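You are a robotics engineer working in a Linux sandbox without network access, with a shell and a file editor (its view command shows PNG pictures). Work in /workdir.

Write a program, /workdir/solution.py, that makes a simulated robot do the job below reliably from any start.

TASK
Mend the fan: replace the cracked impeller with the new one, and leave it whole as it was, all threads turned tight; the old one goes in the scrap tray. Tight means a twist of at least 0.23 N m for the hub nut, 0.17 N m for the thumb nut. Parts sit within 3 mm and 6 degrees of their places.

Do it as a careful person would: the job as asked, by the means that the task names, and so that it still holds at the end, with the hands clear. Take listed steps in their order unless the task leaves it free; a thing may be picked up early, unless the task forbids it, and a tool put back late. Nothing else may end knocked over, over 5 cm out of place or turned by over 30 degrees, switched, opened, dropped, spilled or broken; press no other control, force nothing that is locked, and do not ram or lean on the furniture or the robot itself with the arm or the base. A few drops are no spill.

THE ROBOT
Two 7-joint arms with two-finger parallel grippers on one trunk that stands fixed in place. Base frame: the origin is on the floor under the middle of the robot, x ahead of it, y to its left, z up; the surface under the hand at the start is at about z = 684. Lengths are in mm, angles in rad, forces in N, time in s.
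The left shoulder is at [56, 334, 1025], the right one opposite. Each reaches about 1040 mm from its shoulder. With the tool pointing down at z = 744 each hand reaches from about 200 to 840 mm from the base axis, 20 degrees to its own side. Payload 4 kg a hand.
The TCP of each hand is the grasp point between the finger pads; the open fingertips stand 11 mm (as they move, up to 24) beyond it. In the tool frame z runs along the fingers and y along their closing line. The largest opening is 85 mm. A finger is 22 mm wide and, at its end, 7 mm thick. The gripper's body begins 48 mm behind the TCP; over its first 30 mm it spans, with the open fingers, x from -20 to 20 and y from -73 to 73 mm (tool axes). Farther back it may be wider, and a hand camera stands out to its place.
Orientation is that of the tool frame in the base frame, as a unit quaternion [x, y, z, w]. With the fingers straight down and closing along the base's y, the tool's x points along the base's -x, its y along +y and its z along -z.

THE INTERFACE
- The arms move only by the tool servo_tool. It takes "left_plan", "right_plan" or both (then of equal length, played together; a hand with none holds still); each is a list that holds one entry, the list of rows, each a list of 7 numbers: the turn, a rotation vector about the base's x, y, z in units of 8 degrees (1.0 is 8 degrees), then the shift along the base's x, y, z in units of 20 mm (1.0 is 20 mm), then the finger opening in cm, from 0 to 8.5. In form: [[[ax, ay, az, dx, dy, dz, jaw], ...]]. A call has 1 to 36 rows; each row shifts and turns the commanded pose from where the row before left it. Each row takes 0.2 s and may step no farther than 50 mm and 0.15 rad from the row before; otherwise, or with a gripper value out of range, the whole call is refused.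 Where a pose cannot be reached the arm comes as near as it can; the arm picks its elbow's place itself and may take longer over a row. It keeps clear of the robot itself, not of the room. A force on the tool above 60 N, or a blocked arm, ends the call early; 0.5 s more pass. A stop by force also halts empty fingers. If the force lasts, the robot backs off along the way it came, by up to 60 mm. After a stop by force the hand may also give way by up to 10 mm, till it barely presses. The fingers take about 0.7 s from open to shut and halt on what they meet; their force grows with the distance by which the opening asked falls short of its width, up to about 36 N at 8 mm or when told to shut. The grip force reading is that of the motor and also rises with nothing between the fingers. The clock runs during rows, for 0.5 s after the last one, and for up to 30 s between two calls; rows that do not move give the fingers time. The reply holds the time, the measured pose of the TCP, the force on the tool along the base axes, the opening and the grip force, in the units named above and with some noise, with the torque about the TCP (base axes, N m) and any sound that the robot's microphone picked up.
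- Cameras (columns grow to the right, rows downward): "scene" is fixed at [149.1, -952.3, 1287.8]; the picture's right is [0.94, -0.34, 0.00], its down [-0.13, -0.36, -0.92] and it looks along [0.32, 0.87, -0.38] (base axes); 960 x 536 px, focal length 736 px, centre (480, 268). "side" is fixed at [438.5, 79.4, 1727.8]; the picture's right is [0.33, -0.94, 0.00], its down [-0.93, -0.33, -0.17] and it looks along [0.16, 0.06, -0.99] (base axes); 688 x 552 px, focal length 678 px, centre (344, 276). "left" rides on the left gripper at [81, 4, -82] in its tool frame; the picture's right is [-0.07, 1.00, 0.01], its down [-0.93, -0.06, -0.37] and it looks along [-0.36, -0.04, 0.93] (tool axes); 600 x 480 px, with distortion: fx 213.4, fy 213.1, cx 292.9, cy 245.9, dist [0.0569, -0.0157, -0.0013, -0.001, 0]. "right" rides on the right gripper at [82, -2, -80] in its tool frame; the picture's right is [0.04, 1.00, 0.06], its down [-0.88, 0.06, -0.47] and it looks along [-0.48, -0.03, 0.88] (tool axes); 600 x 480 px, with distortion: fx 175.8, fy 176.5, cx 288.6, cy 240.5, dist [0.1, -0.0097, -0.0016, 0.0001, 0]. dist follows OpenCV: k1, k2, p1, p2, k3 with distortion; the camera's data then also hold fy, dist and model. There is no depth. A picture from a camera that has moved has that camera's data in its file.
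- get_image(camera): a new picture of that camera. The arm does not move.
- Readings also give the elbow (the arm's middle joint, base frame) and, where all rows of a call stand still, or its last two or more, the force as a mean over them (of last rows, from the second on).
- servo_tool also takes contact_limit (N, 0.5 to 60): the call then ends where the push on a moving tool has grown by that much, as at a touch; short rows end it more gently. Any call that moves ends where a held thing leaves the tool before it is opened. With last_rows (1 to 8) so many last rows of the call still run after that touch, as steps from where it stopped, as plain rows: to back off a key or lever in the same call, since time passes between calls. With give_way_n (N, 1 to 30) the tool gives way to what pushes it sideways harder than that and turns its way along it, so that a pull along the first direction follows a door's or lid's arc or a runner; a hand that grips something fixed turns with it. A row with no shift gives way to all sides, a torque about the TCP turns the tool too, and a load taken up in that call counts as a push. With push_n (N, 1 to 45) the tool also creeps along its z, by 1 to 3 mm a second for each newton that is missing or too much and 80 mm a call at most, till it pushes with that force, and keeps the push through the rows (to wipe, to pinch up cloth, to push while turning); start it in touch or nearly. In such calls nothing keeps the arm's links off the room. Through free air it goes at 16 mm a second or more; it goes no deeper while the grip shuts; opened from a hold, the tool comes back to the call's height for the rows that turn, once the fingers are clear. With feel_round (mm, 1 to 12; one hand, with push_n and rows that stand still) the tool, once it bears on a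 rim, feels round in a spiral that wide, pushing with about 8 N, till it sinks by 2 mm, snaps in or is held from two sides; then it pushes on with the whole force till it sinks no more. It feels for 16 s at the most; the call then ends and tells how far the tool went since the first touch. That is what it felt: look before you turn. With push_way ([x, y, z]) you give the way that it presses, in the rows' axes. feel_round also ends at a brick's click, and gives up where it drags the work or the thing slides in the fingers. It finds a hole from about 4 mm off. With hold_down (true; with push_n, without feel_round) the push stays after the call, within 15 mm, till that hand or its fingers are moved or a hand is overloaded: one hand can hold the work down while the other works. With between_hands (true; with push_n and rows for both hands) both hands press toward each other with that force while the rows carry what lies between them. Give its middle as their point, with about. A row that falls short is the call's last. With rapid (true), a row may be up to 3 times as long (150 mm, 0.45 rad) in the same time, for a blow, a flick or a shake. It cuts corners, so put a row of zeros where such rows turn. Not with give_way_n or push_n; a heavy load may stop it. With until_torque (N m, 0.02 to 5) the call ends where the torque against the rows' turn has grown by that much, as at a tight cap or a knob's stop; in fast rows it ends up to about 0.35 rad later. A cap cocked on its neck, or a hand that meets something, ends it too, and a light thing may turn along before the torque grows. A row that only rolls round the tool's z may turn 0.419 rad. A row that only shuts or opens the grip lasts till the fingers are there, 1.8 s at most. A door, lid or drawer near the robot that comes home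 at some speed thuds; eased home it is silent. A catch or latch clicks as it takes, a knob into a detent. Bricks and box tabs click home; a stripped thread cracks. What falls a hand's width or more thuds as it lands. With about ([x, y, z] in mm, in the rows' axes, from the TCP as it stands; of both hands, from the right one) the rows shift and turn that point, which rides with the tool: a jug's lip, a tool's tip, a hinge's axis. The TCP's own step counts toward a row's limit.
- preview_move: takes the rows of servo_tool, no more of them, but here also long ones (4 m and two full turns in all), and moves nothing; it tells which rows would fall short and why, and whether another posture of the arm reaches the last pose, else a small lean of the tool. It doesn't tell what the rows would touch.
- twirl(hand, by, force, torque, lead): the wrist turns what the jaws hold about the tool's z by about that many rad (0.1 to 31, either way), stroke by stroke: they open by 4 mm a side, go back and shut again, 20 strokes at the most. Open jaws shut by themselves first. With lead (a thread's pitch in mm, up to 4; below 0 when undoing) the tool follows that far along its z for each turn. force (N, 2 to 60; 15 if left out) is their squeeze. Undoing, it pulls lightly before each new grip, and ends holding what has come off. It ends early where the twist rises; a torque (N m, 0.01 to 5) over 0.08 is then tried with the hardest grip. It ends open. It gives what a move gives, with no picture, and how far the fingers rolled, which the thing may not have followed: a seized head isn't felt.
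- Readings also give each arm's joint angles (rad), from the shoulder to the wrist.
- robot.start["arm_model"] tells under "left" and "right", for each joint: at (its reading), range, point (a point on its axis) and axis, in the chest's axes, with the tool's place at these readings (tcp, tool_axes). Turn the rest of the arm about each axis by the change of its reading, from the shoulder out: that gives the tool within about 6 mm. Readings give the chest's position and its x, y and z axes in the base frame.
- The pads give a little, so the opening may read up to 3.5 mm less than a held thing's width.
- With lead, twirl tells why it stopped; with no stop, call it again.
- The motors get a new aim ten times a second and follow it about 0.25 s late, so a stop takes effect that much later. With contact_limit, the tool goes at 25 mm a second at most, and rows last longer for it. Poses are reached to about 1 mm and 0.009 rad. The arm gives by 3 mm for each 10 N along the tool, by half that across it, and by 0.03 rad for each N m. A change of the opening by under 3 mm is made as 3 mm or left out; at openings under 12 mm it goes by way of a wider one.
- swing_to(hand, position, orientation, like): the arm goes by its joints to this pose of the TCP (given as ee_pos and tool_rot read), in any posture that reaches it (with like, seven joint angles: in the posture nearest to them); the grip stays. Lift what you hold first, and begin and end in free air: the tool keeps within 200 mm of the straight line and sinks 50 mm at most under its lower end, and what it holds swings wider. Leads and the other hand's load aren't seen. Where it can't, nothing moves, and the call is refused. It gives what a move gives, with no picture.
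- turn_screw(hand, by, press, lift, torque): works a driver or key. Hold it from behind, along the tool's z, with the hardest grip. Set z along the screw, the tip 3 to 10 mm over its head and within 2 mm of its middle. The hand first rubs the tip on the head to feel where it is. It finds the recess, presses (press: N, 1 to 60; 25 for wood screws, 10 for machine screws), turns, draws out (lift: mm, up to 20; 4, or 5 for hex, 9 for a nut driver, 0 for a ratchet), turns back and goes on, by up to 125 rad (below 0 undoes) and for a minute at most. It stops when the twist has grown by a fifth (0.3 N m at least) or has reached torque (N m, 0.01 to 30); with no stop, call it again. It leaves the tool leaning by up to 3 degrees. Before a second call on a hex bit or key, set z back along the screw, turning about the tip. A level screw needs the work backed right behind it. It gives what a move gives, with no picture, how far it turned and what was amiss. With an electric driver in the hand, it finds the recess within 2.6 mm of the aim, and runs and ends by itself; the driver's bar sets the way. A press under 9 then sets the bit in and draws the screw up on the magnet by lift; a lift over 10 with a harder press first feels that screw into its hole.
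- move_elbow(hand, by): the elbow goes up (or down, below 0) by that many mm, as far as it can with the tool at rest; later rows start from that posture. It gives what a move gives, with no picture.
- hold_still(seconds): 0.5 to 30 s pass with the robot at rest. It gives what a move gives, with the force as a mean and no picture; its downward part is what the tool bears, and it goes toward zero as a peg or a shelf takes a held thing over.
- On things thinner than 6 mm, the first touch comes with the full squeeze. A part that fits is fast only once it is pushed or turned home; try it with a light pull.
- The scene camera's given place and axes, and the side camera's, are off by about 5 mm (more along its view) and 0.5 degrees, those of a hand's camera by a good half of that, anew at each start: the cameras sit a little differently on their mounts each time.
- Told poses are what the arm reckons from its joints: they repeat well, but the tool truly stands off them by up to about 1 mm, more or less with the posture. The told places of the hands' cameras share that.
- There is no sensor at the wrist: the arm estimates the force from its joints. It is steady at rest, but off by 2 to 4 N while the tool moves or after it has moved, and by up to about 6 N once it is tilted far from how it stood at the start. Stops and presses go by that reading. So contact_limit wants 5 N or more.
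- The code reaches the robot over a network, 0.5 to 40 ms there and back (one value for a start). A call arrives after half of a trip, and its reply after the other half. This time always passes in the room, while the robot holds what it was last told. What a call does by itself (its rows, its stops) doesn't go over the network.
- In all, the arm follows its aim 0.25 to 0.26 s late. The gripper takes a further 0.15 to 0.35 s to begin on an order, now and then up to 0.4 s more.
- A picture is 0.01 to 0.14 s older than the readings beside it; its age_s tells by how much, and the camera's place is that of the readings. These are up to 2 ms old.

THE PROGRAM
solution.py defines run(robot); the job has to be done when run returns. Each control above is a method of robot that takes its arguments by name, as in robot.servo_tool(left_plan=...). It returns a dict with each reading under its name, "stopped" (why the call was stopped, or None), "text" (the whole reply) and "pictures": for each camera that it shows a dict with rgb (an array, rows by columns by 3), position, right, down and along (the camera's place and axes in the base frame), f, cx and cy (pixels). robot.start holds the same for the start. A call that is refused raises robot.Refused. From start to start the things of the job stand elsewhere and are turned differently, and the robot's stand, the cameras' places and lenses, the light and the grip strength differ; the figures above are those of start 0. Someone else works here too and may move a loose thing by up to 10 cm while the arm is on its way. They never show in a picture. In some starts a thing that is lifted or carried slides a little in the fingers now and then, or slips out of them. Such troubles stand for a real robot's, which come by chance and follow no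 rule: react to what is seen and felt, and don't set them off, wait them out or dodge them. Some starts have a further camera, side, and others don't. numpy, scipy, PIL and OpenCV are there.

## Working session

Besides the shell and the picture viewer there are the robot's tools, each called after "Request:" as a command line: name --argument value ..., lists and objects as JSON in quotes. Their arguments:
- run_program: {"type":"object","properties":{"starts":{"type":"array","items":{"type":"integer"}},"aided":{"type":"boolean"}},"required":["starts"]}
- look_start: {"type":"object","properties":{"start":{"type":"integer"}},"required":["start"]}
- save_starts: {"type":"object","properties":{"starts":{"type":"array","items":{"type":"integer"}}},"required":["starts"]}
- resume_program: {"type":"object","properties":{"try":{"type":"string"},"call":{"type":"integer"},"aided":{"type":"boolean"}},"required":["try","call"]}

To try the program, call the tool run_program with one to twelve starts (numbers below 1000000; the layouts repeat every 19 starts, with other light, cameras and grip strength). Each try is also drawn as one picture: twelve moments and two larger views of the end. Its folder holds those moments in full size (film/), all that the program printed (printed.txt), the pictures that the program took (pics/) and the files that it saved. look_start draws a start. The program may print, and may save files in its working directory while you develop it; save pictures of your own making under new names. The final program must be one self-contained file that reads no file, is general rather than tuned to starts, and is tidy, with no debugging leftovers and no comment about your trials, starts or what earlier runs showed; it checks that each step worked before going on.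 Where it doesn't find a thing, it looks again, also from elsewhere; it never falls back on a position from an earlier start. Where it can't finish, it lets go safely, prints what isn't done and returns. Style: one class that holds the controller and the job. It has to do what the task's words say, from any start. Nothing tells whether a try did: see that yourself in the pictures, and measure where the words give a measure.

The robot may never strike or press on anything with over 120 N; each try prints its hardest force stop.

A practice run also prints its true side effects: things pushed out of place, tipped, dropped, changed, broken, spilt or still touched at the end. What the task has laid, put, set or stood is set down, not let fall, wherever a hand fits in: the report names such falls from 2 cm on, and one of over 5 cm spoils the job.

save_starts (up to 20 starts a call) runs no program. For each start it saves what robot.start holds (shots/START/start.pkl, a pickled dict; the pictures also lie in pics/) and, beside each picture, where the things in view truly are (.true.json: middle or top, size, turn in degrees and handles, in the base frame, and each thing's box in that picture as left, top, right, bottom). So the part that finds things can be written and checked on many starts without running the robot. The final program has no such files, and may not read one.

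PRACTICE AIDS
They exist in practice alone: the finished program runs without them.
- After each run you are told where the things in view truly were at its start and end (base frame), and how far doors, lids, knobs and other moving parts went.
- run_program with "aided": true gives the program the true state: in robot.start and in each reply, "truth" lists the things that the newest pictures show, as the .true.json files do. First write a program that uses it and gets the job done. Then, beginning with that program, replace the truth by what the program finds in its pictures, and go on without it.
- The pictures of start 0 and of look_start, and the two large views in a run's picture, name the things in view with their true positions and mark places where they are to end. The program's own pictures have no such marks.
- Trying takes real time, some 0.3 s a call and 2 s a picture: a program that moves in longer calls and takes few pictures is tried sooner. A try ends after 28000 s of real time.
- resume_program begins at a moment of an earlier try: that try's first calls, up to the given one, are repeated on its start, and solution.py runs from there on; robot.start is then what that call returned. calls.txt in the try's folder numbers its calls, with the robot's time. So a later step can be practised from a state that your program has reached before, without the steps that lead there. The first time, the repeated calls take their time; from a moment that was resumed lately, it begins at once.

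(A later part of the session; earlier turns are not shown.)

Request:
run_program --starts '[10,8]' --aided true

```text
start 10: the program ran to its end; ended at 156 s after 124 calls; force stops 0; side effects: none; picture: runs/010_start10/film.png
truly, at the start (base frame, mm): new impeller middle [526.0, -432.0, 665.0], turned -93.0 degrees; finger guard middle [520.0, -95.0, 726.0], turned -92.0 degrees; hub nut middle [520.0, -95.0, 719.0], turned -92.0 degrees; thumb nut middle [523.0, -33.0, 719.0], turned -92.0 degrees; thumb nut middle [518.0, -158.0, 719.0], turned -92.0 degrees; front disc middle [520.0, -95.0, 732.0], turned -92.0 degrees; cracked impeller middle [521.0, -95.0, 702.0], turned -92.0 degrees; scrap tray top [399.0, 276.0, 657.0], turned -12.0 degrees; scrap tray middle [399.0, 276.0, 666.0], turned -12.0 degrees
truly, at the end (base frame, mm): new impeller middle [526.0, -432.0, 665.0], turned -93.0 degrees; finger guard middle [520.0, -95.0, 726.0], turned -92.0 degrees; hub nut middle [520.0, -95.0, 719.0], turned -92.0 degrees; thumb nut middle [523.0, -33.0, 719.0], turned -102.0 degrees; thumb nut middle [518.0, -158.0, 719.0], turned -118.0 degrees; front disc middle [330.0, -200.0, 689.0], turned -92.0 degrees; cracked impeller middle [521.0, -95.0, 702.0], turned -92.0 degrees; scrap tray top [399.0, 276.0, 657.0], turned -12.0 degrees; leaflet middle [795.0, -96.0, 769.0], turned -106.0 degrees
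0.6/-1 -134:0.2/-0.5/-0 -122:0.3/-0.3/0 -111:0.8/-0.2/0 -99:0.3/-0.1/0 -88:-0.1/-0.3/-0 -77:0.3/-0.9/-2 -65:0.5/-0.6/0 -54:0.4/-0.7/-2 -42:0.2/-0.8/-1 -31:-0.2/-0.2/-1 -19:0.2/-0.2/-1
SWEEP 31.7 -31:-0.2/-0.5/-1 -42:0.1/-0.4/0 -54:0.0/-0.6/-1 -65:0.2/-0.4/-1 -77:-0.3/-0.7/0 -88:-0.1/-1.0/-1 -99:0.8/-0.9/-0 -111:0.5/-0.7/-1 -122:0.8/-0.7/-1 -134:0.3/-0.6/0 -145:0.6/-1.1/0 -157:-0.5/-0.7/-1 -168:-0.1/-0.5/-0 179:-0.1/-0.5/0
NUT -92.0 hand 180 57.3
SWEEP 20.5 -168:0.7/-0.4/-1 -157:0.8/-0.4/2 -145:0.9/-0.4/1 -134:1.0/-0.3/1 -122:1.0/-0.3/1 -111:1.0/-0.3/1 -99:1.1/-0.2/-0 -88:1.1/-0.2/1 -76:1.0/-0.2/0 -65:0.9/-0.3/0 -53:0.9/-0.3/1 -42:0.8/-0.3/1 -31:0.7/-0.3/1 -19:0.6/-0.2/2
NUT 69.0 hand -20 57.0
twirl {'by': 0.6, 'lead': 1.1, 'force': 20, 'torque': 0.27} t 75.9 [522.6, -32.1, 741.0] [ -0.25   0.26 -54.26] F [-0.2, 0.1, -0.4] M [-0.07, -0.03, 0.03] w 31.3 0.1 j7 1.299 ['fingers rolled: 0.593', 'strokes: 1']
{'stopped': None, 'time_s': 75.9, 'fingers rolled': 0.593, 'strokes': 1}
NUT 34.0 hand -54 0.1
twirl {'by': 6, 'lead': 1.1, 'force': 20, 'torque': 0.27} t 92.1 [523.0, -32.5, 740.9] [  -0.15    0.06 -131.84] F [-0.3, -1.0, 0.1] M [0.15, 0.1, -0.02] w 31.3 0.1 j7 0.216 ['fingers rolled: 2.164', 'strokes: 3', 'stopped: the twist at the wrist rose to the torque asked for']
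{'stopped': 'the twist at the wrist rose to the torque asked for', 'time_s': 92.1, 'fingers rolled': 2.164, 'strokes': 3}
NUT -102.0 hand -132 0.1
twirl {'by': 0.6, 'lead': 1.1, 'force': 20, 'torque': 0.27} t 103.8 [522.9, -32.5, 740.9] [  -0.26    0.01 -131.99] F [-0.3, -0.7, -1.0] M [0.1, 0.13, 0.08] w 31.3 0.0 j7 0.213 ['fingers rolled: 0.017', 'strokes: 2', 'stopped: the twist at the wrist rose to the torque asked for']
{'stopped': 'the twist at the wrist rose to the torque asked for', 'time_s': 103.8, 'fingers rolled': 0.017, 'strokes': 2}
NUT -102.0 hand -132 0.0
NUT -92.0 hand 180 56.6
NUT 23.0 hand -65 16.3
roll -3.50 t 122.6 [518.3, -158.1, 741.9] [  0.25  -0.04 110.94] F [1.3, -0.3, 0.0] M [0.07, 0.13, 0.04] w 20.5 16.9 j7 -1.117 ['stopped in row 9 (right hand): the torque grew by the amount asked; the commanded pose is now the measured one']
NUT -94.0 hand 111 16.9
STEPS [0.22, 0.15, 0.2, 0.34, 0.35, 0.47, 0.66, 0.44]
NUT -111.0 hand -145 57.4
STEPS [0.53, 0.38, 0.36, 0.37, 0.22, 0.28, 0.13, 0.2]
NUT -116.0 hand -168 56.5
STEPS [0.12, -0.02, 0.16, 0.44, 0.39, 0.42, 0.41, 0.24]
NUT -117.0 hand 169 56.6
STEPS [0.12, 0.19, 0.26, 0.05, 0.18, 0.27, 0.54, 0.51]
NUT -118.0 hand 147 57.2

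start 8: the program ran to its end; ended at 152 s after 124 calls; force stops 0; side effects: none; picture: runs/010_start8/film.png
truly, at the start (base frame, mm): new impeller middle [632.0, -314.0, 728.0], turned -3.0 degrees; finger guard middle [571.0, -91.0, 803.0], turned -92.0 degrees; hub nut middle [571.0, -91.0, 795.0], turned -92.0 degrees; thumb nut middle [573.0, -23.0, 795.0], turned -92.0 degrees; thumb nut middle [569.0, -159.0, 795.0], turned -92.0 degrees; front disc middle [571.0, -91.0, 810.0], turned -92.0 degrees; cracked impeller middle [572.0, -91.0, 773.0], turned -92.0 degrees; scrap tray top [530.0, 151.0, 718.0], turned 23.0 degrees; scrap tray middle [530.0, 151.0, 730.0], turned 23.0 degrees
truly, at the end (base frame, mm): new impeller middle [632.0, -314.0, 728.0], turned -3.0 degrees; finger guard middle [571.0, -91.0, 803.0], turned -92.0 degrees; hub nut middle [571.0, -91.0, 795.0], turned -92.0 degrees; thumb nut middle [573.0, -23.0, 795.0], turned -117.0 degrees; thumb nut middle [569.0, -159.0, 795.0], turned -151.0 degrees; front disc middle [331.0, -200.0, 757.0], turned -92.0 degrees; cracked impeller middle [572.0, -91.0, 773.0], turned -92.0 degrees; scrap tray top [530.0, 151.0, 718.0], turned 23.0 degrees; leaflet middle [911.0, -182.0, 854.0], turned -95.0 degrees; scrap tray middle [530.0, 151.0, 730.0], turned 23.0 degrees
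8:0.3/-0.1/-0 -156:0.7/-0.0/0 -145:0.3/-0.1/-0 -133:0.6/0.1/0 -122:0.6/0.2/-0 -111:-0.3/0.1/0 -99:0.9/-0.6/0 -88:0.5/-0.2/0 -76:-0.1/-0.1/1 -65:-0.2/-0.3/-0 -53:0.2/0.1/0 -42:0.1/0.1/-1 -30:0.4/0.1/0 -19:0.1/0.2/-0
SWEEP 33.9 -30:0.1/-0.3/-0 -42:-0.3/-0.1/0 -53:0.0/0.2/0 -65:-0.2/-0.2/0 -76:-0.1/0.6/1 -88:0.1/0.1/0 -99:0.4/-0.0/0 -111:-0.2/0.1/0 -122:0.4/0.5/-1 -133:0.0/0.3/-0 -145:0.1/0.7/-0 -156:0.1/-0.2/1 -168:-0.4/-0.2/-1 -179:0.7/-0.2/0
NUT -92.0 hand -180 84.4
SWEEP 22.0 -168:0.3/0.2/-2 -156:0.4/0.3/1 -145:0.6/0.3/0 -133:0.8/0.2/2 -122:0.9/0.3/3 -111:1.0/0.3/2 -99:1.0/0.4/4 -88:0.7/0.4/2 -76:0.7/0.4/2 -65:0.6/0.5/1 -53:0.5/0.5/2 -42:0.7/0.6/0 -30:0.6/0.6/1 -19:0.4/0.6/1
NUT 69.0 hand -19 85.1
twirl {'by': 0.6, 'lead': 1.1, 'force': 20, 'torque': 0.27} t 73.4 [572.2, -22.2, 816.3] [  0.     0.26 -53.59] F [-0.2, 0.5, 0.7] M [-0.15, -0.07, -0.03] w 32.9 0.1 j7 1.396 ['fingers rolled: 0.593', 'strokes: 1']
{'stopped': None, 'time_s': 73.4, 'fingers rolled': 0.593, 'strokes': 1}
NUT 35.0 hand -54 0.1
twirl {'by': 6, 'lead': 1.1, 'force': 20, 'torque': 0.27} t 90.2 [572.7, -22.9, 815.9] [  -0.05    0.1  -131.48] F [0.8, 0.5, 0.9] M [-0.01, 0.0, 0.04] w 32.9 0.3 j7 0.225 ['fingers rolled: 2.094', 'strokes: 3', 'stopped: the twist at the wrist rose to the torque asked for']
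{'stopped': 'the twist at the wrist rose to the torque asked for', 'time_s': 90.2, 'fingers rolled': 2.094, 'strokes': 3}
NUT -102.0 hand -131 0.3
twirl {'by': 0.6, 'lead': 1.1, 'force': 20, 'torque': 0.27} t 102.8 [572.7, -22.9, 815.7] [  -0.03    0.11 -145.92] F [0.5, -1.1, 0.5] M [0.08, 0.02, 0.08] w 32.9 0.1 j7 0.01 ['fingers rolled: 0.157', 'strokes: 2', 'stopped: the twist at the wrist rose to the torque asked for']
{'stopped': 'the twist at the wrist rose to the torque asked for', 'time_s': 102.8, 'fingers rolled': 0.157, 'strokes': 2}
NUT -117.0 hand -146 0.1
NUT -92.0 hand -180 84.9
NUT 23.0 hand -66 14.5
roll -3.50 t 118.9 [569.2, -159.1, 815.5] [  0.03   0.23 165.75] F [1.0, 0.1, 1.7] M [-0.1, 0.07, -0.25] w 22.0 24.2 j7 -0.372 ['stopped in row 7 (right hand): the torque grew by the amount asked; the commanded pose is now the measured one']
NUT -103.0 hand 166 24.2
STEPS [-0.14, 0.56, 0.44, 0.35, 0.38, 0.66, 0.51, 0.85]
NUT -120.0 hand -144 84.6
STEPS [0.78, 0.92, 0.43, 0.4, 0.28, 0.97, 1.09, 0.83]
NUT -135.0 hand -168 84.9
STEPS [0.72, 1.2, 1.11, 0.66, 0.94, 1.03, 0.9, 1.06]
NUT -148.0 hand 171 84.4
STEPS [1.03, 0.93, 0.8, 0.71, 0.62, 0.6, 0.9, 1.08]
NUT -151.0 hand 148 85.3
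```

```bash
cd /workdir; for d in $(ls -d runs/* | tail -2); do echo $d; head -12 $d/printed.txt | grep -E "SWEEP|swing|^\[|roll\+|refused" | cut -c1-260; done
```

```text
runs/010_start10
X swing t 11.9 [480.0, -250.5, 967.3] [  -0.23    0.11 -179.89] F [-0.6, -0.9, -0.6] M [-0.02, -0.22, -0.01] w 85.3 0.1 j7 -0.065 
[0.401, 0.361, 0.302, 1.689, -0.12, 1.11, -0.065]
refused row 1 steps farther than a row can; nothing moved
SWEEP 26.3 -168:0.0/-0.6/0 -157:0.9/-0.6/0 -145:0.8/-0.6/-1 -134:0.2/-0.5/-0 -122:0.3/-0.3/0 -111:0.8/-0.2/0 -99:0.3/-0.1/0 -88:-0.1/-0.3/-0 -77:0.3/-0.9/-2 -65:0.5/-0.6/0 -54:0.4/-0.7/-2 -42:0.2/-0.8/-1 -31:-0.2/-0.2/-1 -19:0.2/-0.2/-1
SWEEP 31.7 -31:-0.2/-0.5/-1 -42:0.1/-0.4/0 -54:0.0/-0.6/-1 -65:0.2/-0.4/-1 -77:-0.3/-0.7/0 -88:-0.1/-1.0/-1 -99:0.8/-0.9/-0 -111:0.5/-0.7/-1 -122:0.8/-0.7/-1 -134:0.3/-0.6/0 -145:0.6/-1.1/0 -157:-0.5/-0.7/-1 -168:-0.1/-0.5/-0 179:-0.1/-0.5/0
SWEEP 20.5 -168:0.7/-0.4/-1 -157:0.8/-0.4/2 -145:0.9/-0.4/1 -134:1.0/-0.3/1 -122:1.0/-0.3/1 -111:1.0/-0.3/1 -99:1.1/-0.2/-0 -88:1.1/-0.2/1 -76:1.0/-0.2/0 -65:0.9/-0.3/0 -53:0.9/-0.3/1 -42:0.8/-0.3/1 -31:0.7/-0.3/1 -19:0.6/-0.2/2
runs/010_start8
X swing t 12.1 [480.0, -249.9, 1053.0] [  0.    -0.   179.77] F [1.0, -1.2, 0.3] M [0.21, -0.07, 0.0] w 85.0 0.1 j7 -0.14 
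[0.309, 0.288, 0.168, 1.496, -0.049, 1.363, -0.14]
refused row 1 steps farther than a row can; nothing moved
SWEEP 28.0 -168:0.3/-0.1/-0 -156:0.7/-0.0/0 -145:0.3/-0.1/-0 -133:0.6/0.1/0 -122:0.6/0.2/-0 -111:-0.3/0.1/0 -99:0.9/-0.6/0 -88:0.5/-0.2/0 -76:-0.1/-0.1/1 -65:-0.2/-0.3/-0 -53:0.2/0.1/0 -42:0.1/0.1/-1 -30:0.4/0.1/0 -19:0.1/0.2/-0
SWEEP 33.9 -30:0.1/-0.3/-0 -42:-0.3/-0.1/0 -53:0.0/0.2/0 -65:-0.2/-0.2/0 -76:-0.1/0.6/1 -88:0.1/0.1/0 -99:0.4/-0.0/0 -111:-0.2/0.1/0 -122:0.4/0.5/-1 -133:0.0/0.3/-0 -145:0.1/0.7/-0 -156:0.1/-0.2/1 -168:-0.4/-0.2/-1 -179:0.7/-0.2/0
SWEEP 22.0 -168:0.3/0.2/-2 -156:0.4/0.3/1 -145:0.6/0.3/0 -133:0.8/0.2/2 -122:0.9/0.3/3 -111:1.0/0.3/2 -99:1.0/0.4/4 -88:0.7/0.4/2 -76:0.7/0.4/2 -65:0.6/0.5/1 -53:0.5/0.5/2 -42:0.7/0.6/0 -30:0.6/0.6/1 -19:0.4/0.6/1
```

```bash
cd /workdir && ls && cat dev/base0.py
```

```text
dev
mont.py
pics
runs
shots
solution.py
start0
v
import numpy as np, cv2, pickle
from scipy.spatial.transform import Rotation as Rot
np.set_printoptions(suppress=True,precision=2,linewidth=200)
def down(yaw=0.0, pitch=0.0):
    return Rot.from_euler('z',yaw).as_matrix() @ Rot.from_euler('y',-pitch).as_matrix() @ np.diag([-1.,1,-1])
class B:
    def __init__(s, robot):
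        s.r=robot; s.last=robot.start; s.jaw={h:(min(85,robot.start[h+'_width']) if robot.start[h+'_gripper_force']<5 else 0) for h in('left','right')}; s.n=0
        s.T={}
        s.note(robot.start)
        s.cp={h:s.pos(h) for h in s.jaw}; s.cR={h:s.rot(h) for h in s.jaw}
    def note(s,o):
        if 'left_ee_pos' in o: s.last=o
        seen={}
        for t in o.get('truth') or []:
            if 'centre' in t:
                s.T[t['name']]=t; seen.setdefault(t['name'],[]).append(t)
        s.seen=seen
        return o
    def pos(s,h): return np.array(s.last[h+'_ee_pos'],float)
    def rot(s,h): return Rot.from_quat(s.last[h+'_tool_rot']).as_matrix()
    def sync(s,h): s.cp[h]=s.pos(h); s.cR[h]=s.rot(h)
    def show(s,h,tag=''):
        o=s.last
        extra=[l for l in o['text'].split('\n') if not l.startswith(('left_','right_','chest','time_s','left joints allow','right joints allow'))]
        R=s.rot(h)
        print(tag,'t',o['time_s'],o[h+'_ee_pos'],np.round(np.degrees([R[0,2],R[1,2],np.arctan2(-R[0,1],R[1,1])]),2),'F',o[h+'_ft_force'],'M',o[h+'_moment'],'w',o[h+'_width'],o[h+'_gripper_force'],'j7',o[h+'_joint angles'][6],extra or '')
    def rows(s,h,rows,**k):
        return s.note(s.r.servo_tool(**{h+'_plan':[[list(map(float,r)) for r in rows]]},**k))
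    def move(s,h,p,R=None,jaw=None,step=40,tail=0,**k):
        if jaw is not None: s.jaw[h]=jaw
        p=np.array(p,float)
        if R is None: R=s.cR[h]
        d=p-s.cp[h]
        w=Rot.from_matrix(R@s.cR[h].T).as_rotvec()
        n=int(max(1,np.ceil(np.linalg.norm(d)/step),np.ceil(np.linalg.norm(w)/0.14)))
        rows=[[*(np.degrees(w)/8/n),*(d/20/n),s.jaw[h]/10]]*n+[[0]*6+[s.jaw[h]/10]]*tail
        for i in range(0,len(rows),36):
            o=s.rows(h,rows[i:i+36],**k)
            if o['stopped']: break
        if o['stopped'] and np.linalg.norm(d)>0:
            u=d/np.linalg.norm(d); s.cp[h]=s.cp[h]+u*((s.pos(h)-s.cp[h])@u)
        elif 'out of reach' in o['text'] or 'push_n' in k: s.sync(h)
        else: s.cp[h]=p; s.cR[h]=R
        s.show(h,'move->%s'%np.round(p,1))
        return o
    def rel(s,h,d,**k): return s.move(h,s.cp[h]+d,**k)
    def settle(s,h,p,R,n=2):
        for i in range(n):
            s.sync(h); s.move(h,p,R)
    def grip(s,h,jaw):
        s.jaw[h]=jaw
        o=s.rows(h,[[0]*6+[jaw/10]]*3); s.show(h,'grip'); return o
    def twirl(s,h,**k):
        o=s.note(s.r.twirl(hand=h,**k)); s.show(h,'twirl %s'%k); s.sync(h); 
        print({k:v for k,v in o.items() if not k.startswith(('left','right','chest','text','truth','pictures'))})
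        return o
    def pic(s,c):
        o=s.r.get_image(camera=c)
        s.note(o)
        return o['pictures'][c]
    def tr(s,*names):
        for n in names:
            for t in s.seen.get(n,[]): print('   TRUE',n,t['centre'],t['yaw'],t['tilt'],t['foot_top_z'])
    def roll(s,h,ang,dz=0,per=0.4,**k):
        n=int(np.ceil(abs(ang)/per)); 
        z=-s.cR[h][:,2]
        rows=[[*(z*np.degrees(ang)/8/n),0,0,dz/20/n,s.jaw[h]/10]]*n
        o=s.rows(h,rows,**k)
        if o['stopped'] or 'out of reach' in o['text']: s.sync(h)
        else: s.cR[h]=Rot.from_rotvec(z*ang).as_matrix()@s.cR[h]; s.cp[h]=s.cp[h]+[0,0,dz]
        s.show(h,'roll %.2f'%ang); return o
    def j7(s,h): return s.last[h+'_joint angles'][6]
    def yaw(s,h): R=s.rot(h); return np.arctan2(-R[0,1],R[1,1])
    def undo(s,h,p,sign=1,n=14):
        s.roll(h,(s.j7(h)-2.8*sign))
        s.move(h,p,down(s.yaw(h)),contact_limit=6)
        w0=None
        for i in range(n):
            s.jaw[h]=0; s.rows(h,[[0]*7]); s.show(h,'shut')
            z0=s.pos(h)[2]; w0=s.last[h+'_width']
            s.roll(h,5.6*sign,dz=z0+3.5-s.cp[h][2])
            rise=s.pos(h)[2]-z0; print('  rise',rise)
            if rise>2.2: return True
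            if rise<0.3 and i==0: return False
            s.jaw[h]=w0+7
            s.move(h,[p[0],p[1],s.pos(h)[2]],tail=1)
            s.roll(h,-5.6*sign)
    def probe(s,h,c,ztop,zlow,offs,R=None):
        for off in offs:
            s.sync(h); s.move(h,[*s.pos(h)[:2],ztop],R)
            s.settle(h,[c[0]+off[0],c[1]+off[1],ztop],R,2)
            print('PROBE',off)
            s.move(h,[*s.cp[h][:2],zlow],contact_limit=8,step=1.5)
            s.rel(h,[0,0,-2],tail=2)
    def pick(s,h,name,ztcp,jaw,near=None,yaw=0):
        s.pic(h); ts=s.seen.get(name,[s.T[name]]); t=min(ts,key=lambda t:np.linalg.norm(np.array(t['centre'][:2])-(near or t['centre'][:2])))
        c=t['centre']; z=s.pos(h)[2]
        s.move(h,[c[0],c[1],z],down(yaw),jaw=jaw); s.move(h,[c[0],c[1],ztcp+20]); s.settle(h,[c[0],c[1],ztcp+15],down(yaw),1)
        s.rel(h,[0,0,-15],contact_limit=6); s.grip(h,0); s.rel(h,[0,0,z-ztcp]); s.pic(h); s.tr(name)
    def doup(s,h,p,n=12):
        for i in range(n):
            z0=s.pos(h)[2]; w0=s.last[h+'_width']
            o=s.roll(h,-5.6,dz=z0-2.5-s.cp[h][2],until_torque=0.15)
            print('  sink',z0-s.pos(h)[2])
            if o['stopped']: return
            if i==0:
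                s.move(h,s.pos(h)+[0,0,3],tail=1); s.rel(h,[0,0,-3])
            s.jaw[h]=w0+7
            s.move(h,[p[0],p[1],s.pos(h)[2]],tail=1)
            s.roll(h,5.6)
            s.jaw[h]=0; s.rows(h,[[0]*7]); s.show(h,'shut')
```

```bash
cd /workdir && cat dev/vk.py dev/truth.py dev/pr.py mont.py; ls dev runs
```

```text
"""measuring kit (development only)"""
import numpy as np, cv2, json, pickle
from types import SimpleNamespace as NS
from scipy.spatial.transform import Rotation as Rot
from scipy.optimize import least_squares
from scipy.ndimage import map_coordinates, gaussian_filter1d
np.set_printoptions(suppress=True,precision=2,linewidth=200)
def mount(s,h):
    st=pickle.load(open(f'/workdir/shots/{s}/start.pkl','rb')); p=st['pictures'][h]
    Rt=Rot.from_quat(st[h+'_tool_rot']).as_matrix(); C=np.array([p['right'],p['down'],p['along']]).T
    return Rt.T@(p['position']-np.array(st[h+'_ee_pos'])),Rt.T@C
def load(f,m):
    j=json.load(open(f[:-4]+'.json')); im=cv2.imread(f)[:,:,::-1].astype(np.float32)
    C=np.array([j['right'],j['down'],j['along']]).T; Rt=C@m[1].T
    g=np.median((im/(im.mean(2,keepdims=True)+1))[:240].reshape(-1,3),0); im=im/g
    return NS(img=im,grey=im.mean(2),C=C,pos=np.array(j['position']),Rt=Rt,tcp=np.array(j['position'])-Rt@m[0],j=j,cal=np.zeros(6),f=f)
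def eye(v): return v.pos+v.Rt@v.cal[:3], Rot.from_rotvec(v.Rt@v.cal[3:]*1e-2).as_matrix()@v.C
def proj(v,P):
    p,C=eye(v); q=(P-p)@C; z=np.maximum(q[...,2],1); x,y=q[...,0]/z,q[...,1]/z
    k1,k2,p1,p2,k3=v.j['dist']; r=x*x+y*y; bad=r>2.2; g=1+r*(k1+r*k2)
    u=np.stack([v.j['f']*(x*g+2*p1*x*y+p2*(r+2*x*x))+v.j['cx'],v.j['fy']*(y*g+p1*(r+2*y*y)+2*p2*x*y)+v.j['cy']],-1)
    u[bad]=-99; return u
def vis(v,P):
    e=(eye(v)[0]-v.tcp)@v.Rt; q=(P-v.tcp)@v.Rt; d=q-e
    t=(28-e[2])/d[:,2]; x=e[0]+t*d[:,0]; u=proj(v,P)
    return (x>15)&(u[:,0]>6)&(u[:,0]<594)&(u[:,1]>6)&(u[:,1]<474)
def ortho(v,c,z,half,res,yaw=0):
    a=np.arange(-half,half+1e-6,res); X,Y=np.meshgrid(a,a); cs,sn=np.cos(yaw),np.sin(yaw)
    P=np.stack([c[0]+cs*X+sn*Y,c[1]+sn*X-cs*Y,0*X+z],-1); u=proj(v,P).astype(np.float32)
    return cv2.remap(v.img,u[...,0],u[...,1],cv2.INTER_CUBIC).clip(0,255)[:,:,::-1].astype(np.uint8).copy()
def circle(c,r,n=48,pol=1):
    a=np.arange(n)*2*np.pi/n; N=np.stack([np.cos(a),np.sin(a),0*a],1); return np.array(c)+r*N,N*pol
def fit(views,model,x0,cal=False,ranges=(8,4,2.5),chan=lambda v:v.grey,thr=3):
    x=np.r_[x0,views[0].cal] if cal else np.array(x0,float); n=len(x0)
    def setc(x):
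        if cal:
            for v in views: v.cal=x[n:]
    for rg in ranges:
        obs=[]
        for v in views:
            P,N=model(x[:n]); u=proj(v,P); T=np.cross([0,0,1],N); t=proj(v,P+.3*T)-u; nn=np.stack([t[:,1],-t[:,0]],1); nn/=np.linalg.norm(nn,axis=1)[:,None]+1e-9
            nn*=np.sign(((proj(v,P+.3*N)-u)*nn).sum(1))[:,None]
            s=np.arange(-rg-2,rg+2.01,.25); S=u[:,None]+s[None,:,None]*nn[:,None]
            pr=map_coordinates(chan(v),[S[...,1],S[...,0]],order=1,mode='nearest'); g=-gaussian_filter1d(pr,3,axis=1,order=1)*4
            k=np.argmax(np.where(abs(s)<=rg,g,-1e9),1); i=np.arange(len(k)); a,b,c=g[i,k-1],g[i,k],g[i,k+1]
            ok=vis(v,P)&(b>thr)&(b>=a)&(b>=c); d=s[k]+.25*.5*(a-c)/np.minimum(a-2*b+c,-1e-9)
            obs.append((ok,(u+d[:,None]*nn)[ok],nn[ok]))
        def res(x):
            setc(x); P,_=model(x[:n])
            r=[((proj(v,P[ok])-e)*nn).sum(1) for v,(ok,e,nn) in zip(views,obs)]
            if cal: r.append(x[n:]/[3,3,3,.5,.5,.5]*.5)
            return np.concatenate(r)
        o=least_squares(res,x,loss='cauchy',f_scale=max(.3,rg/8)); x=o.x; setc(x)
    r=res(x); print('   n',len(r),'med',np.median(abs(r)).round(3),'inl',(abs(r)<.7).mean().round(2),end=' ')
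    return x
import json,glob,pickle,os,numpy as np
def truth(s):
    d={}
    for f in glob.glob(f'/workdir/shots/{s}/pics/*.true.json'):
        for t in json.load(open(f))['things']:
            if 'centre' in t: d[t['name']]=t
    return d
def start(s): return pickle.load(open(f'/workdir/shots/{s}/start.pkl','rb'))
def allstarts(): return sorted(map(int,os.listdir('/workdir/shots')),key=lambda s:(s%19,s))
if __name__=='__main__':
  for s in allstarts():
    d=truth(s); st=start(s); D=d['front disc']; c=D['centre']; top=D['foot_top_z'][1]
    r=[np.linalg.norm(np.array([c[0],c[1],top+10+310])-[60,y,1025]) for y in(330,-330)]
    tab=d['new impeller']['foot_top_z'][0]
    print(s%19,s,c[:2],D['size'][0],top-tab,tab,D['yaw'],np.round(r),'imp',d['new impeller']['centre'][:2],d['new impeller']['tilt'],'tray',d.get('scrap tray',{}).get('centre',[])[:2],len(st['pictures']),[round(st['pictures'][h]['f']) for h in('left','right')])
import re,sys
L=open(sys.argv[1]+'/printed.txt').read().split('\n')
keep=set()
for i,l in enumerate(L):
    if l.startswith('PROBE'): keep|={i,i+2}
    if 'TRUE' in l or 'twirl' in l or "['" in l or l.startswith('roll -') or 'Error' in l or len(sys.argv)>2: keep.add(i)
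for i in sorted(keep):
    l=re.sub(r'the force on the tool changed.*','',L[i]); l=re.sub(r' j7 \S+','',l); l=re.sub(r'move->\[[^]]*\] ','',l); l=re.sub(r'\] \[[^]]*\] F','] F',l); l=re.sub(r' t [\d.]+|^t [\d.]+','',l)
    print(l[:400].replace(', ',','),end=' ' if l.startswith('PROBE') else '\n')
import sys,cv2,numpy as np
def mont(files,out,cols=3,scale=1.0,crop=None,labels=None):
    ims=[]
    for i,f in enumerate(files):
        im=cv2.imread(f) if isinstance(f,str) else f.copy()
        if crop: im=im[crop[1]:crop[3],crop[0]:crop[2]]
        im=cv2.resize(im,None,fx=scale,fy=scale,interpolation=cv2.INTER_CUBIC if scale>1 else cv2.INTER_AREA)
        cv2.putText(im,str(labels[i]) if labels else (f[-40:] if isinstance(f,str) else str(i)),(3,14),0,0.45,(0,255,255),1)
        ims.append(im)
    h=max(i.shape[0] for i in ims);w=max(i.shape[1] for i in ims)
    rows=(len(ims)+cols-1)//cols
    M=np.zeros((rows*h,cols*w,3),np.uint8)
    for k,i in enumerate(ims):
        M[k//cols*h:k//cols*h+i.shape[0],k%cols*w:k%cols*w+i.shape[1]]=i
    cv2.imwrite(out,M)
if __name__=='__main__':
    mont(sys.argv[4:],sys.argv[1],int(sys.argv[2]),float(sys.argv[3]))
dev:
base0.py
pr.py
truth.py
vk.py

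runs:
002_start2
003_start2
004_start2
005_start2
006_start2
008_start2
009_start10
009_start5
009_start8
010_start10
010_start8
```

```bash
cd /workdir && python3 dev/truth.py; ls runs/008_start2/pics | head -50; cat shots/0/pics/000_left.true.json | head -c 2500
```

```text
0 0 [647.0, 120.0] 145.0 119.0 684.0 -87.0 [631. 746.] imp [509.0, 305.0] 0 tray [656.0, -84.0] 4 [213, 176]
0 19 [647.0, 120.0] 145.0 119.0 684.0 -87.0 [631. 746.] imp [509.0, 305.0] 0 tray [656.0, -84.0] 4 [212, 237]
1 1 [518.0, 3.0] 145.0 117.0 649.0 -90.0 [566. 570.] imp [369.0, -304.0] 0 tray [510.0, 270.0] 4 [209, 228]
2 2 [537.0, 30.0] 167.0 137.0 826.0 -87.0 [620. 651.] imp [421.0, -267.0] 0 tray [469.0, 262.0] 4 [203, 197]
2 21 [537.0, 30.0] 167.0 137.0 826.0 -87.0 [620. 651.] imp [421.0, -267.0] 0 tray [469.0, 262.0] 4 [252, 219]
2 1009 [537.0, 30.0] 167.0 137.0 826.0 -87.0 [620. 651.] imp [421.0, -267.0] 0 tray [469.0, 262.0] 4 [213, 185]
3 3 [556.0, -148.0] 159.0 144.0 851.0 -96.0 [747. 603.] imp [478.0, 146.0] 0 tray [] 4 [230, 183]
3 22 [556.0, -148.0] 159.0 144.0 851.0 -96.0 [747. 603.] imp [478.0, 146.0] 0 tray [] 4 [238, 206]
4 4 [639.0, 3.0] 163.0 151.0 803.0 -84.0 [710. 713.] imp [436.0, 120.0] 0 tray [] 4 [215, 205]
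4 23 [639.0, 3.0] 163.0 151.0 803.0 -84.0 [710. 713.] imp [436.0, 120.0] 0 tray [684.0, -240.0] 4 [197, 262]
4 42 [639.0, 3.0] 163.0 151.0 803.0 -84.0 [710. 713.] imp [436.0, 120.0] 0 tray [684.0, -240.0] 4 [198, 188]
4 61 [639.0, 3.0] 163.0 151.0 803.0 -84.0 [710. 713.] imp [436.0, 120.0] 0 tray [684.0, -239.0] 4 [215, 181]
4 80 [639.0, 3.0] 163.0 151.0 803.0 -84.0 [710. 713.] imp [436.0, 120.0] 0 tray [684.0, -239.0] 4 [276, 185]
4 99 [639.0, 3.0] 163.0 151.0 803.0 -84.0 [710. 713.] imp [436.0, 120.0] 0 tray [] 4 [229, 206]
4 118 [639.0, 3.0] 163.0 151.0 803.0 -84.0 [710. 713.] imp [436.0, 120.0] 0 tray [] 4 [193, 227]
5 5 [550.0, 89.0] 163.0 126.0 765.0 -90.0 [577. 671.] imp [456.0, -204.0] 0 tray [516.0, 394.0] 4 [215, 198]
5 24 [550.0, 89.0] 163.0 126.0 765.0 -90.0 [577. 671.] imp [456.0, -204.0] 0 tray [516.0, 394.0] 4 [208, 267]
5 50013 [550.0, 89.0] 163.0 126.0 765.0 -90.0 [577. 671.] imp [456.0, -204.0] 0 tray [516.0, 394.0] 4 [197, 171]
6 6 [630.0, -54.0] 145.0 115.0 700.0 -95.0 [696. 643.] imp [628.0, 253.0] 0 tray [657.0, -339.0] 4 [175, 199]
7 7 [560.0, -66.0] 145.0 135.0 704.0 -92.0 [652. 581.] imp [708.0, 284.0] 0 tray [586.0, -438.0] 4 [167, 208]
7 26 [560.0, -67.0] 145.0 135.0 704.0 -92.0 [652. 581.] imp [708.0, 284.0] 0 tray [] 4 [267, 193]
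8 8 [571.0, -91.0] 155.0 139.0 714.0 -92.0 [678. 583.] imp [632.0, -314.0] 0 tray [530.0, 151.0] 4 [246, 223]
9 9 [671.0, -136.0] 163.0 151.0 784.0 -95.0 [802. 681.] imp [565.0, -403.0] 0 tray [671.0, 78.0] 4 [258, 222]
9 28 [671.0, -136.0] 163.0 151.0 784.0 -95.0 [802. 681.] imp [565.0, -403.0] 0 tray [] 4 [229, 232]
9 47 [671.0, -136.0] 163.0 151.0 784.0 -95.0 [802. 681.] imp [565.0, -402.0] 0 tray [671.0, 78.0] 4 [192, 239]
9 66 [671.0, -136.0] 163.0 151.0 784.0 -95.0 [802. 681.] imp [565.0, -402.0] 0 tray [671.0, 78.0] 4 [199, 204]
10 10 [520.0, -95.0] 143.0 113.0 654.0 -92.0 [629. 520.] imp [526.0, -432.0] 0 tray [399.0, 276.0] 4 [204, 220]
10 29 [520.0, -95.0] 143.0 113.0 654.0 -92.0 [629. 520.] imp [526.0, -432.0] 0 tray [399.0, 276.0] 4 [245, 190]
11 11 [572.0, 52.0] 157.0 144.0 804.0 -93.0 [631. 683.] imp [456.0, -267.0] 0 tray [664.0, 237.0] 4 [175, 252]
12 12 [563.0, -96.0] 142.0 128.0 745.0 -91.0 [680. 580.] imp [426.0, -5.0] 0 tray [588.0, -281.0] 4 [209, 193]
13 13 [601.0, -1.0] 149.0 115.0 620.0 -91.0 [635. 634.] imp [523.0, -357.0] 0 tray [541.0, 364.0] 4 [197, 212]
13 32 [601.0, -1.0] 149.0 115.0 620.0 -91.0 [635. 634.] imp [523.0, -357.0] 0 tray [541.0, 364.0] 4 [211, 194]
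14 14 [543.0, 88.0] 159.0 136.0 802.0 -84.0 [588. 680.] imp [568.0, 248.0] 0 tray [] 4 [209, 197]
15 15 [589.0, 109.0] 150.0 123.0 654.0 -86.0 [578. 691.] imp [627.0, -147.0] 0 tray [603.0, 328.0] 4 [194, 193]
16 16 [614.0, 36.0] 144.0 119.0 690.0 -91.0 [636. 672.] imp [577.0, 214.0] 0 tray [455.0, -137.0] 4 [213, 216]
16 1004 [614.0, 36.0] 144.0 119.0 690.0 -91.0 [636. 672.] imp [577.0, 214.0] 0 tray [455.0, -137.0] 4 [230, 240]
17 17 [570.0, 93.0] 154.0 125.0 740.0 -84.0 [585. 682.] imp [526.0, 390.0] 0 tray [600.0, -147.0] 4 [194, 230]
18 18 [459.0, -130.0] 152.0 118.0 657.0 -97.0 [613. 452.] imp [505.0, 27.0] 0 tray [345.0, -426.0] 4 [211, 232]
18 37 [459.0, -130.0] 152.0 118.0 657.0 -97.0 [613. 452.] imp [505.0, 27.0] 0 tray [345.0, -426.0] 4 [160, 192]
287_right.json
287_right.png
290_right.json
290_right.png
291_right.json
291_right.png
298_right.json
298_right.png
301_right.json
301_right.png
324_right.json
324_right.png
327_left.json
327_left.png
334_left.json
334_left.png
337_left.json
337_left.png
364_left.json
364_left.png
366_left.json
366_left.png
368_left.json
368_left.png
373_left.json
373_left.png
380_left.json
380_left.png
382_left.json
382_left.png
411_left.json
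411_left.png
413_left.json
413_left.png
420_left.json
420_left.png
423_left.json
423_left.png
450_left.json
450_left.png
458_left.json
458_left.png
460_left.json
460_left.png
476_left.json
476_left.png
478_left.json
478_left.png
483_left.json
483_left.png
{"time_s": 0.0, "things": [{"name": "new impeller", "centre": [509.0, 305.0, 695.0], "size": [83.0, 81.0, 23.0], "yaw": 135.0, "tilt": 0, "foot_top_z": [684.0, 706.0], "box": [286, 205, 324, 242]}, {"name": "finger guard", "centre": [647.0, 120.0, 760.0], "size": [149.0, 96.0, 35.0], "yaw": -87.0, "tilt": 0, "foot_top_z": [743.0, 777.0], "box": [229, 275, 261, 295]}, {"name": "thumb nut", "centre": [643.0, 183.0, 753.0], "size": [20.0, 20.0, 13.0], "yaw": -87.0, "tilt": 0, "foot_top_z": [746.0, 759.0], "box": [252, 288, 260, 299]}, {"name": "thumb nut", "centre": [650.0, 56.0, 753.0], "size": [20.0, 20.0, 13.0], "yaw": -87.0, "tilt": 0, "foot_top_z": [746.0, 759.0]}, {"name": "front disc", "centre": [647.0, 120.0, 766.0], "size": [145.0, 145.0, 74.0], "yaw": -87.0, "tilt": 0, "foot_top_z": [729.0, 803.0], "box": [187, 269, 257, 331]}, {"name": "cracked impeller", "centre": [648.0, 120.0, 734.0], "size": [83.0, 81.0, 23.0], "yaw": -87.0, "tilt": 0, "foot_top_z": [723.0, 745.0]}, {"name": "scrap tray", "top": [656.0, -84.0, 687.0], "size": [118.0, 105.0], "yaw": -53.0}, {"name": "scrap tray", "centre": [656.0, -84.0, 697.0], "size": [124.0, 111.0, 26.0], "yaw": -53.0, "tilt": 0, "foot_top_z": [684.0, 710.0], "box": [116, 262, 186, 321]}]}
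```

View /workdir/start0/pics/000_scene.png

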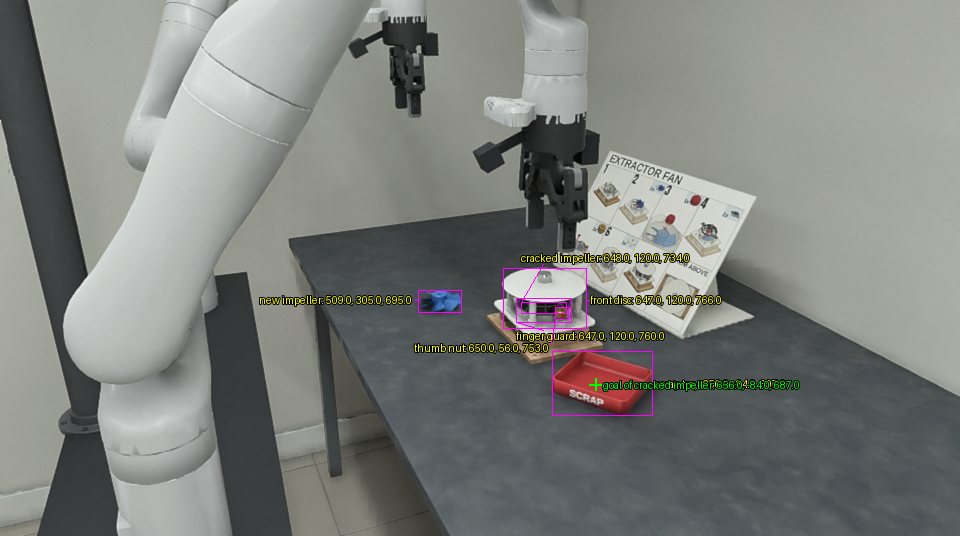

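```bash
cd /workdir && python3 mont.py v/m.png 3 0.85 runs/002_start2/pics/002_*.png runs/002_start2/pics/011_*.png runs/002_start2/pics/023_*.png runs/003_start2/pics/049_*.png runs/003_start2/pics/051_*.png runs/003_start2/pics/098_*.png runs/006_start2/pics/196_*.png runs/006_start2/pics/201_*.png runs/006_start2/pics/252_*.png runs/006_start2/pics/278_*.png runs/006_start2/pics/286_*.png runs/006_start2/pics/272_*.png
```

```text
(no output)
```

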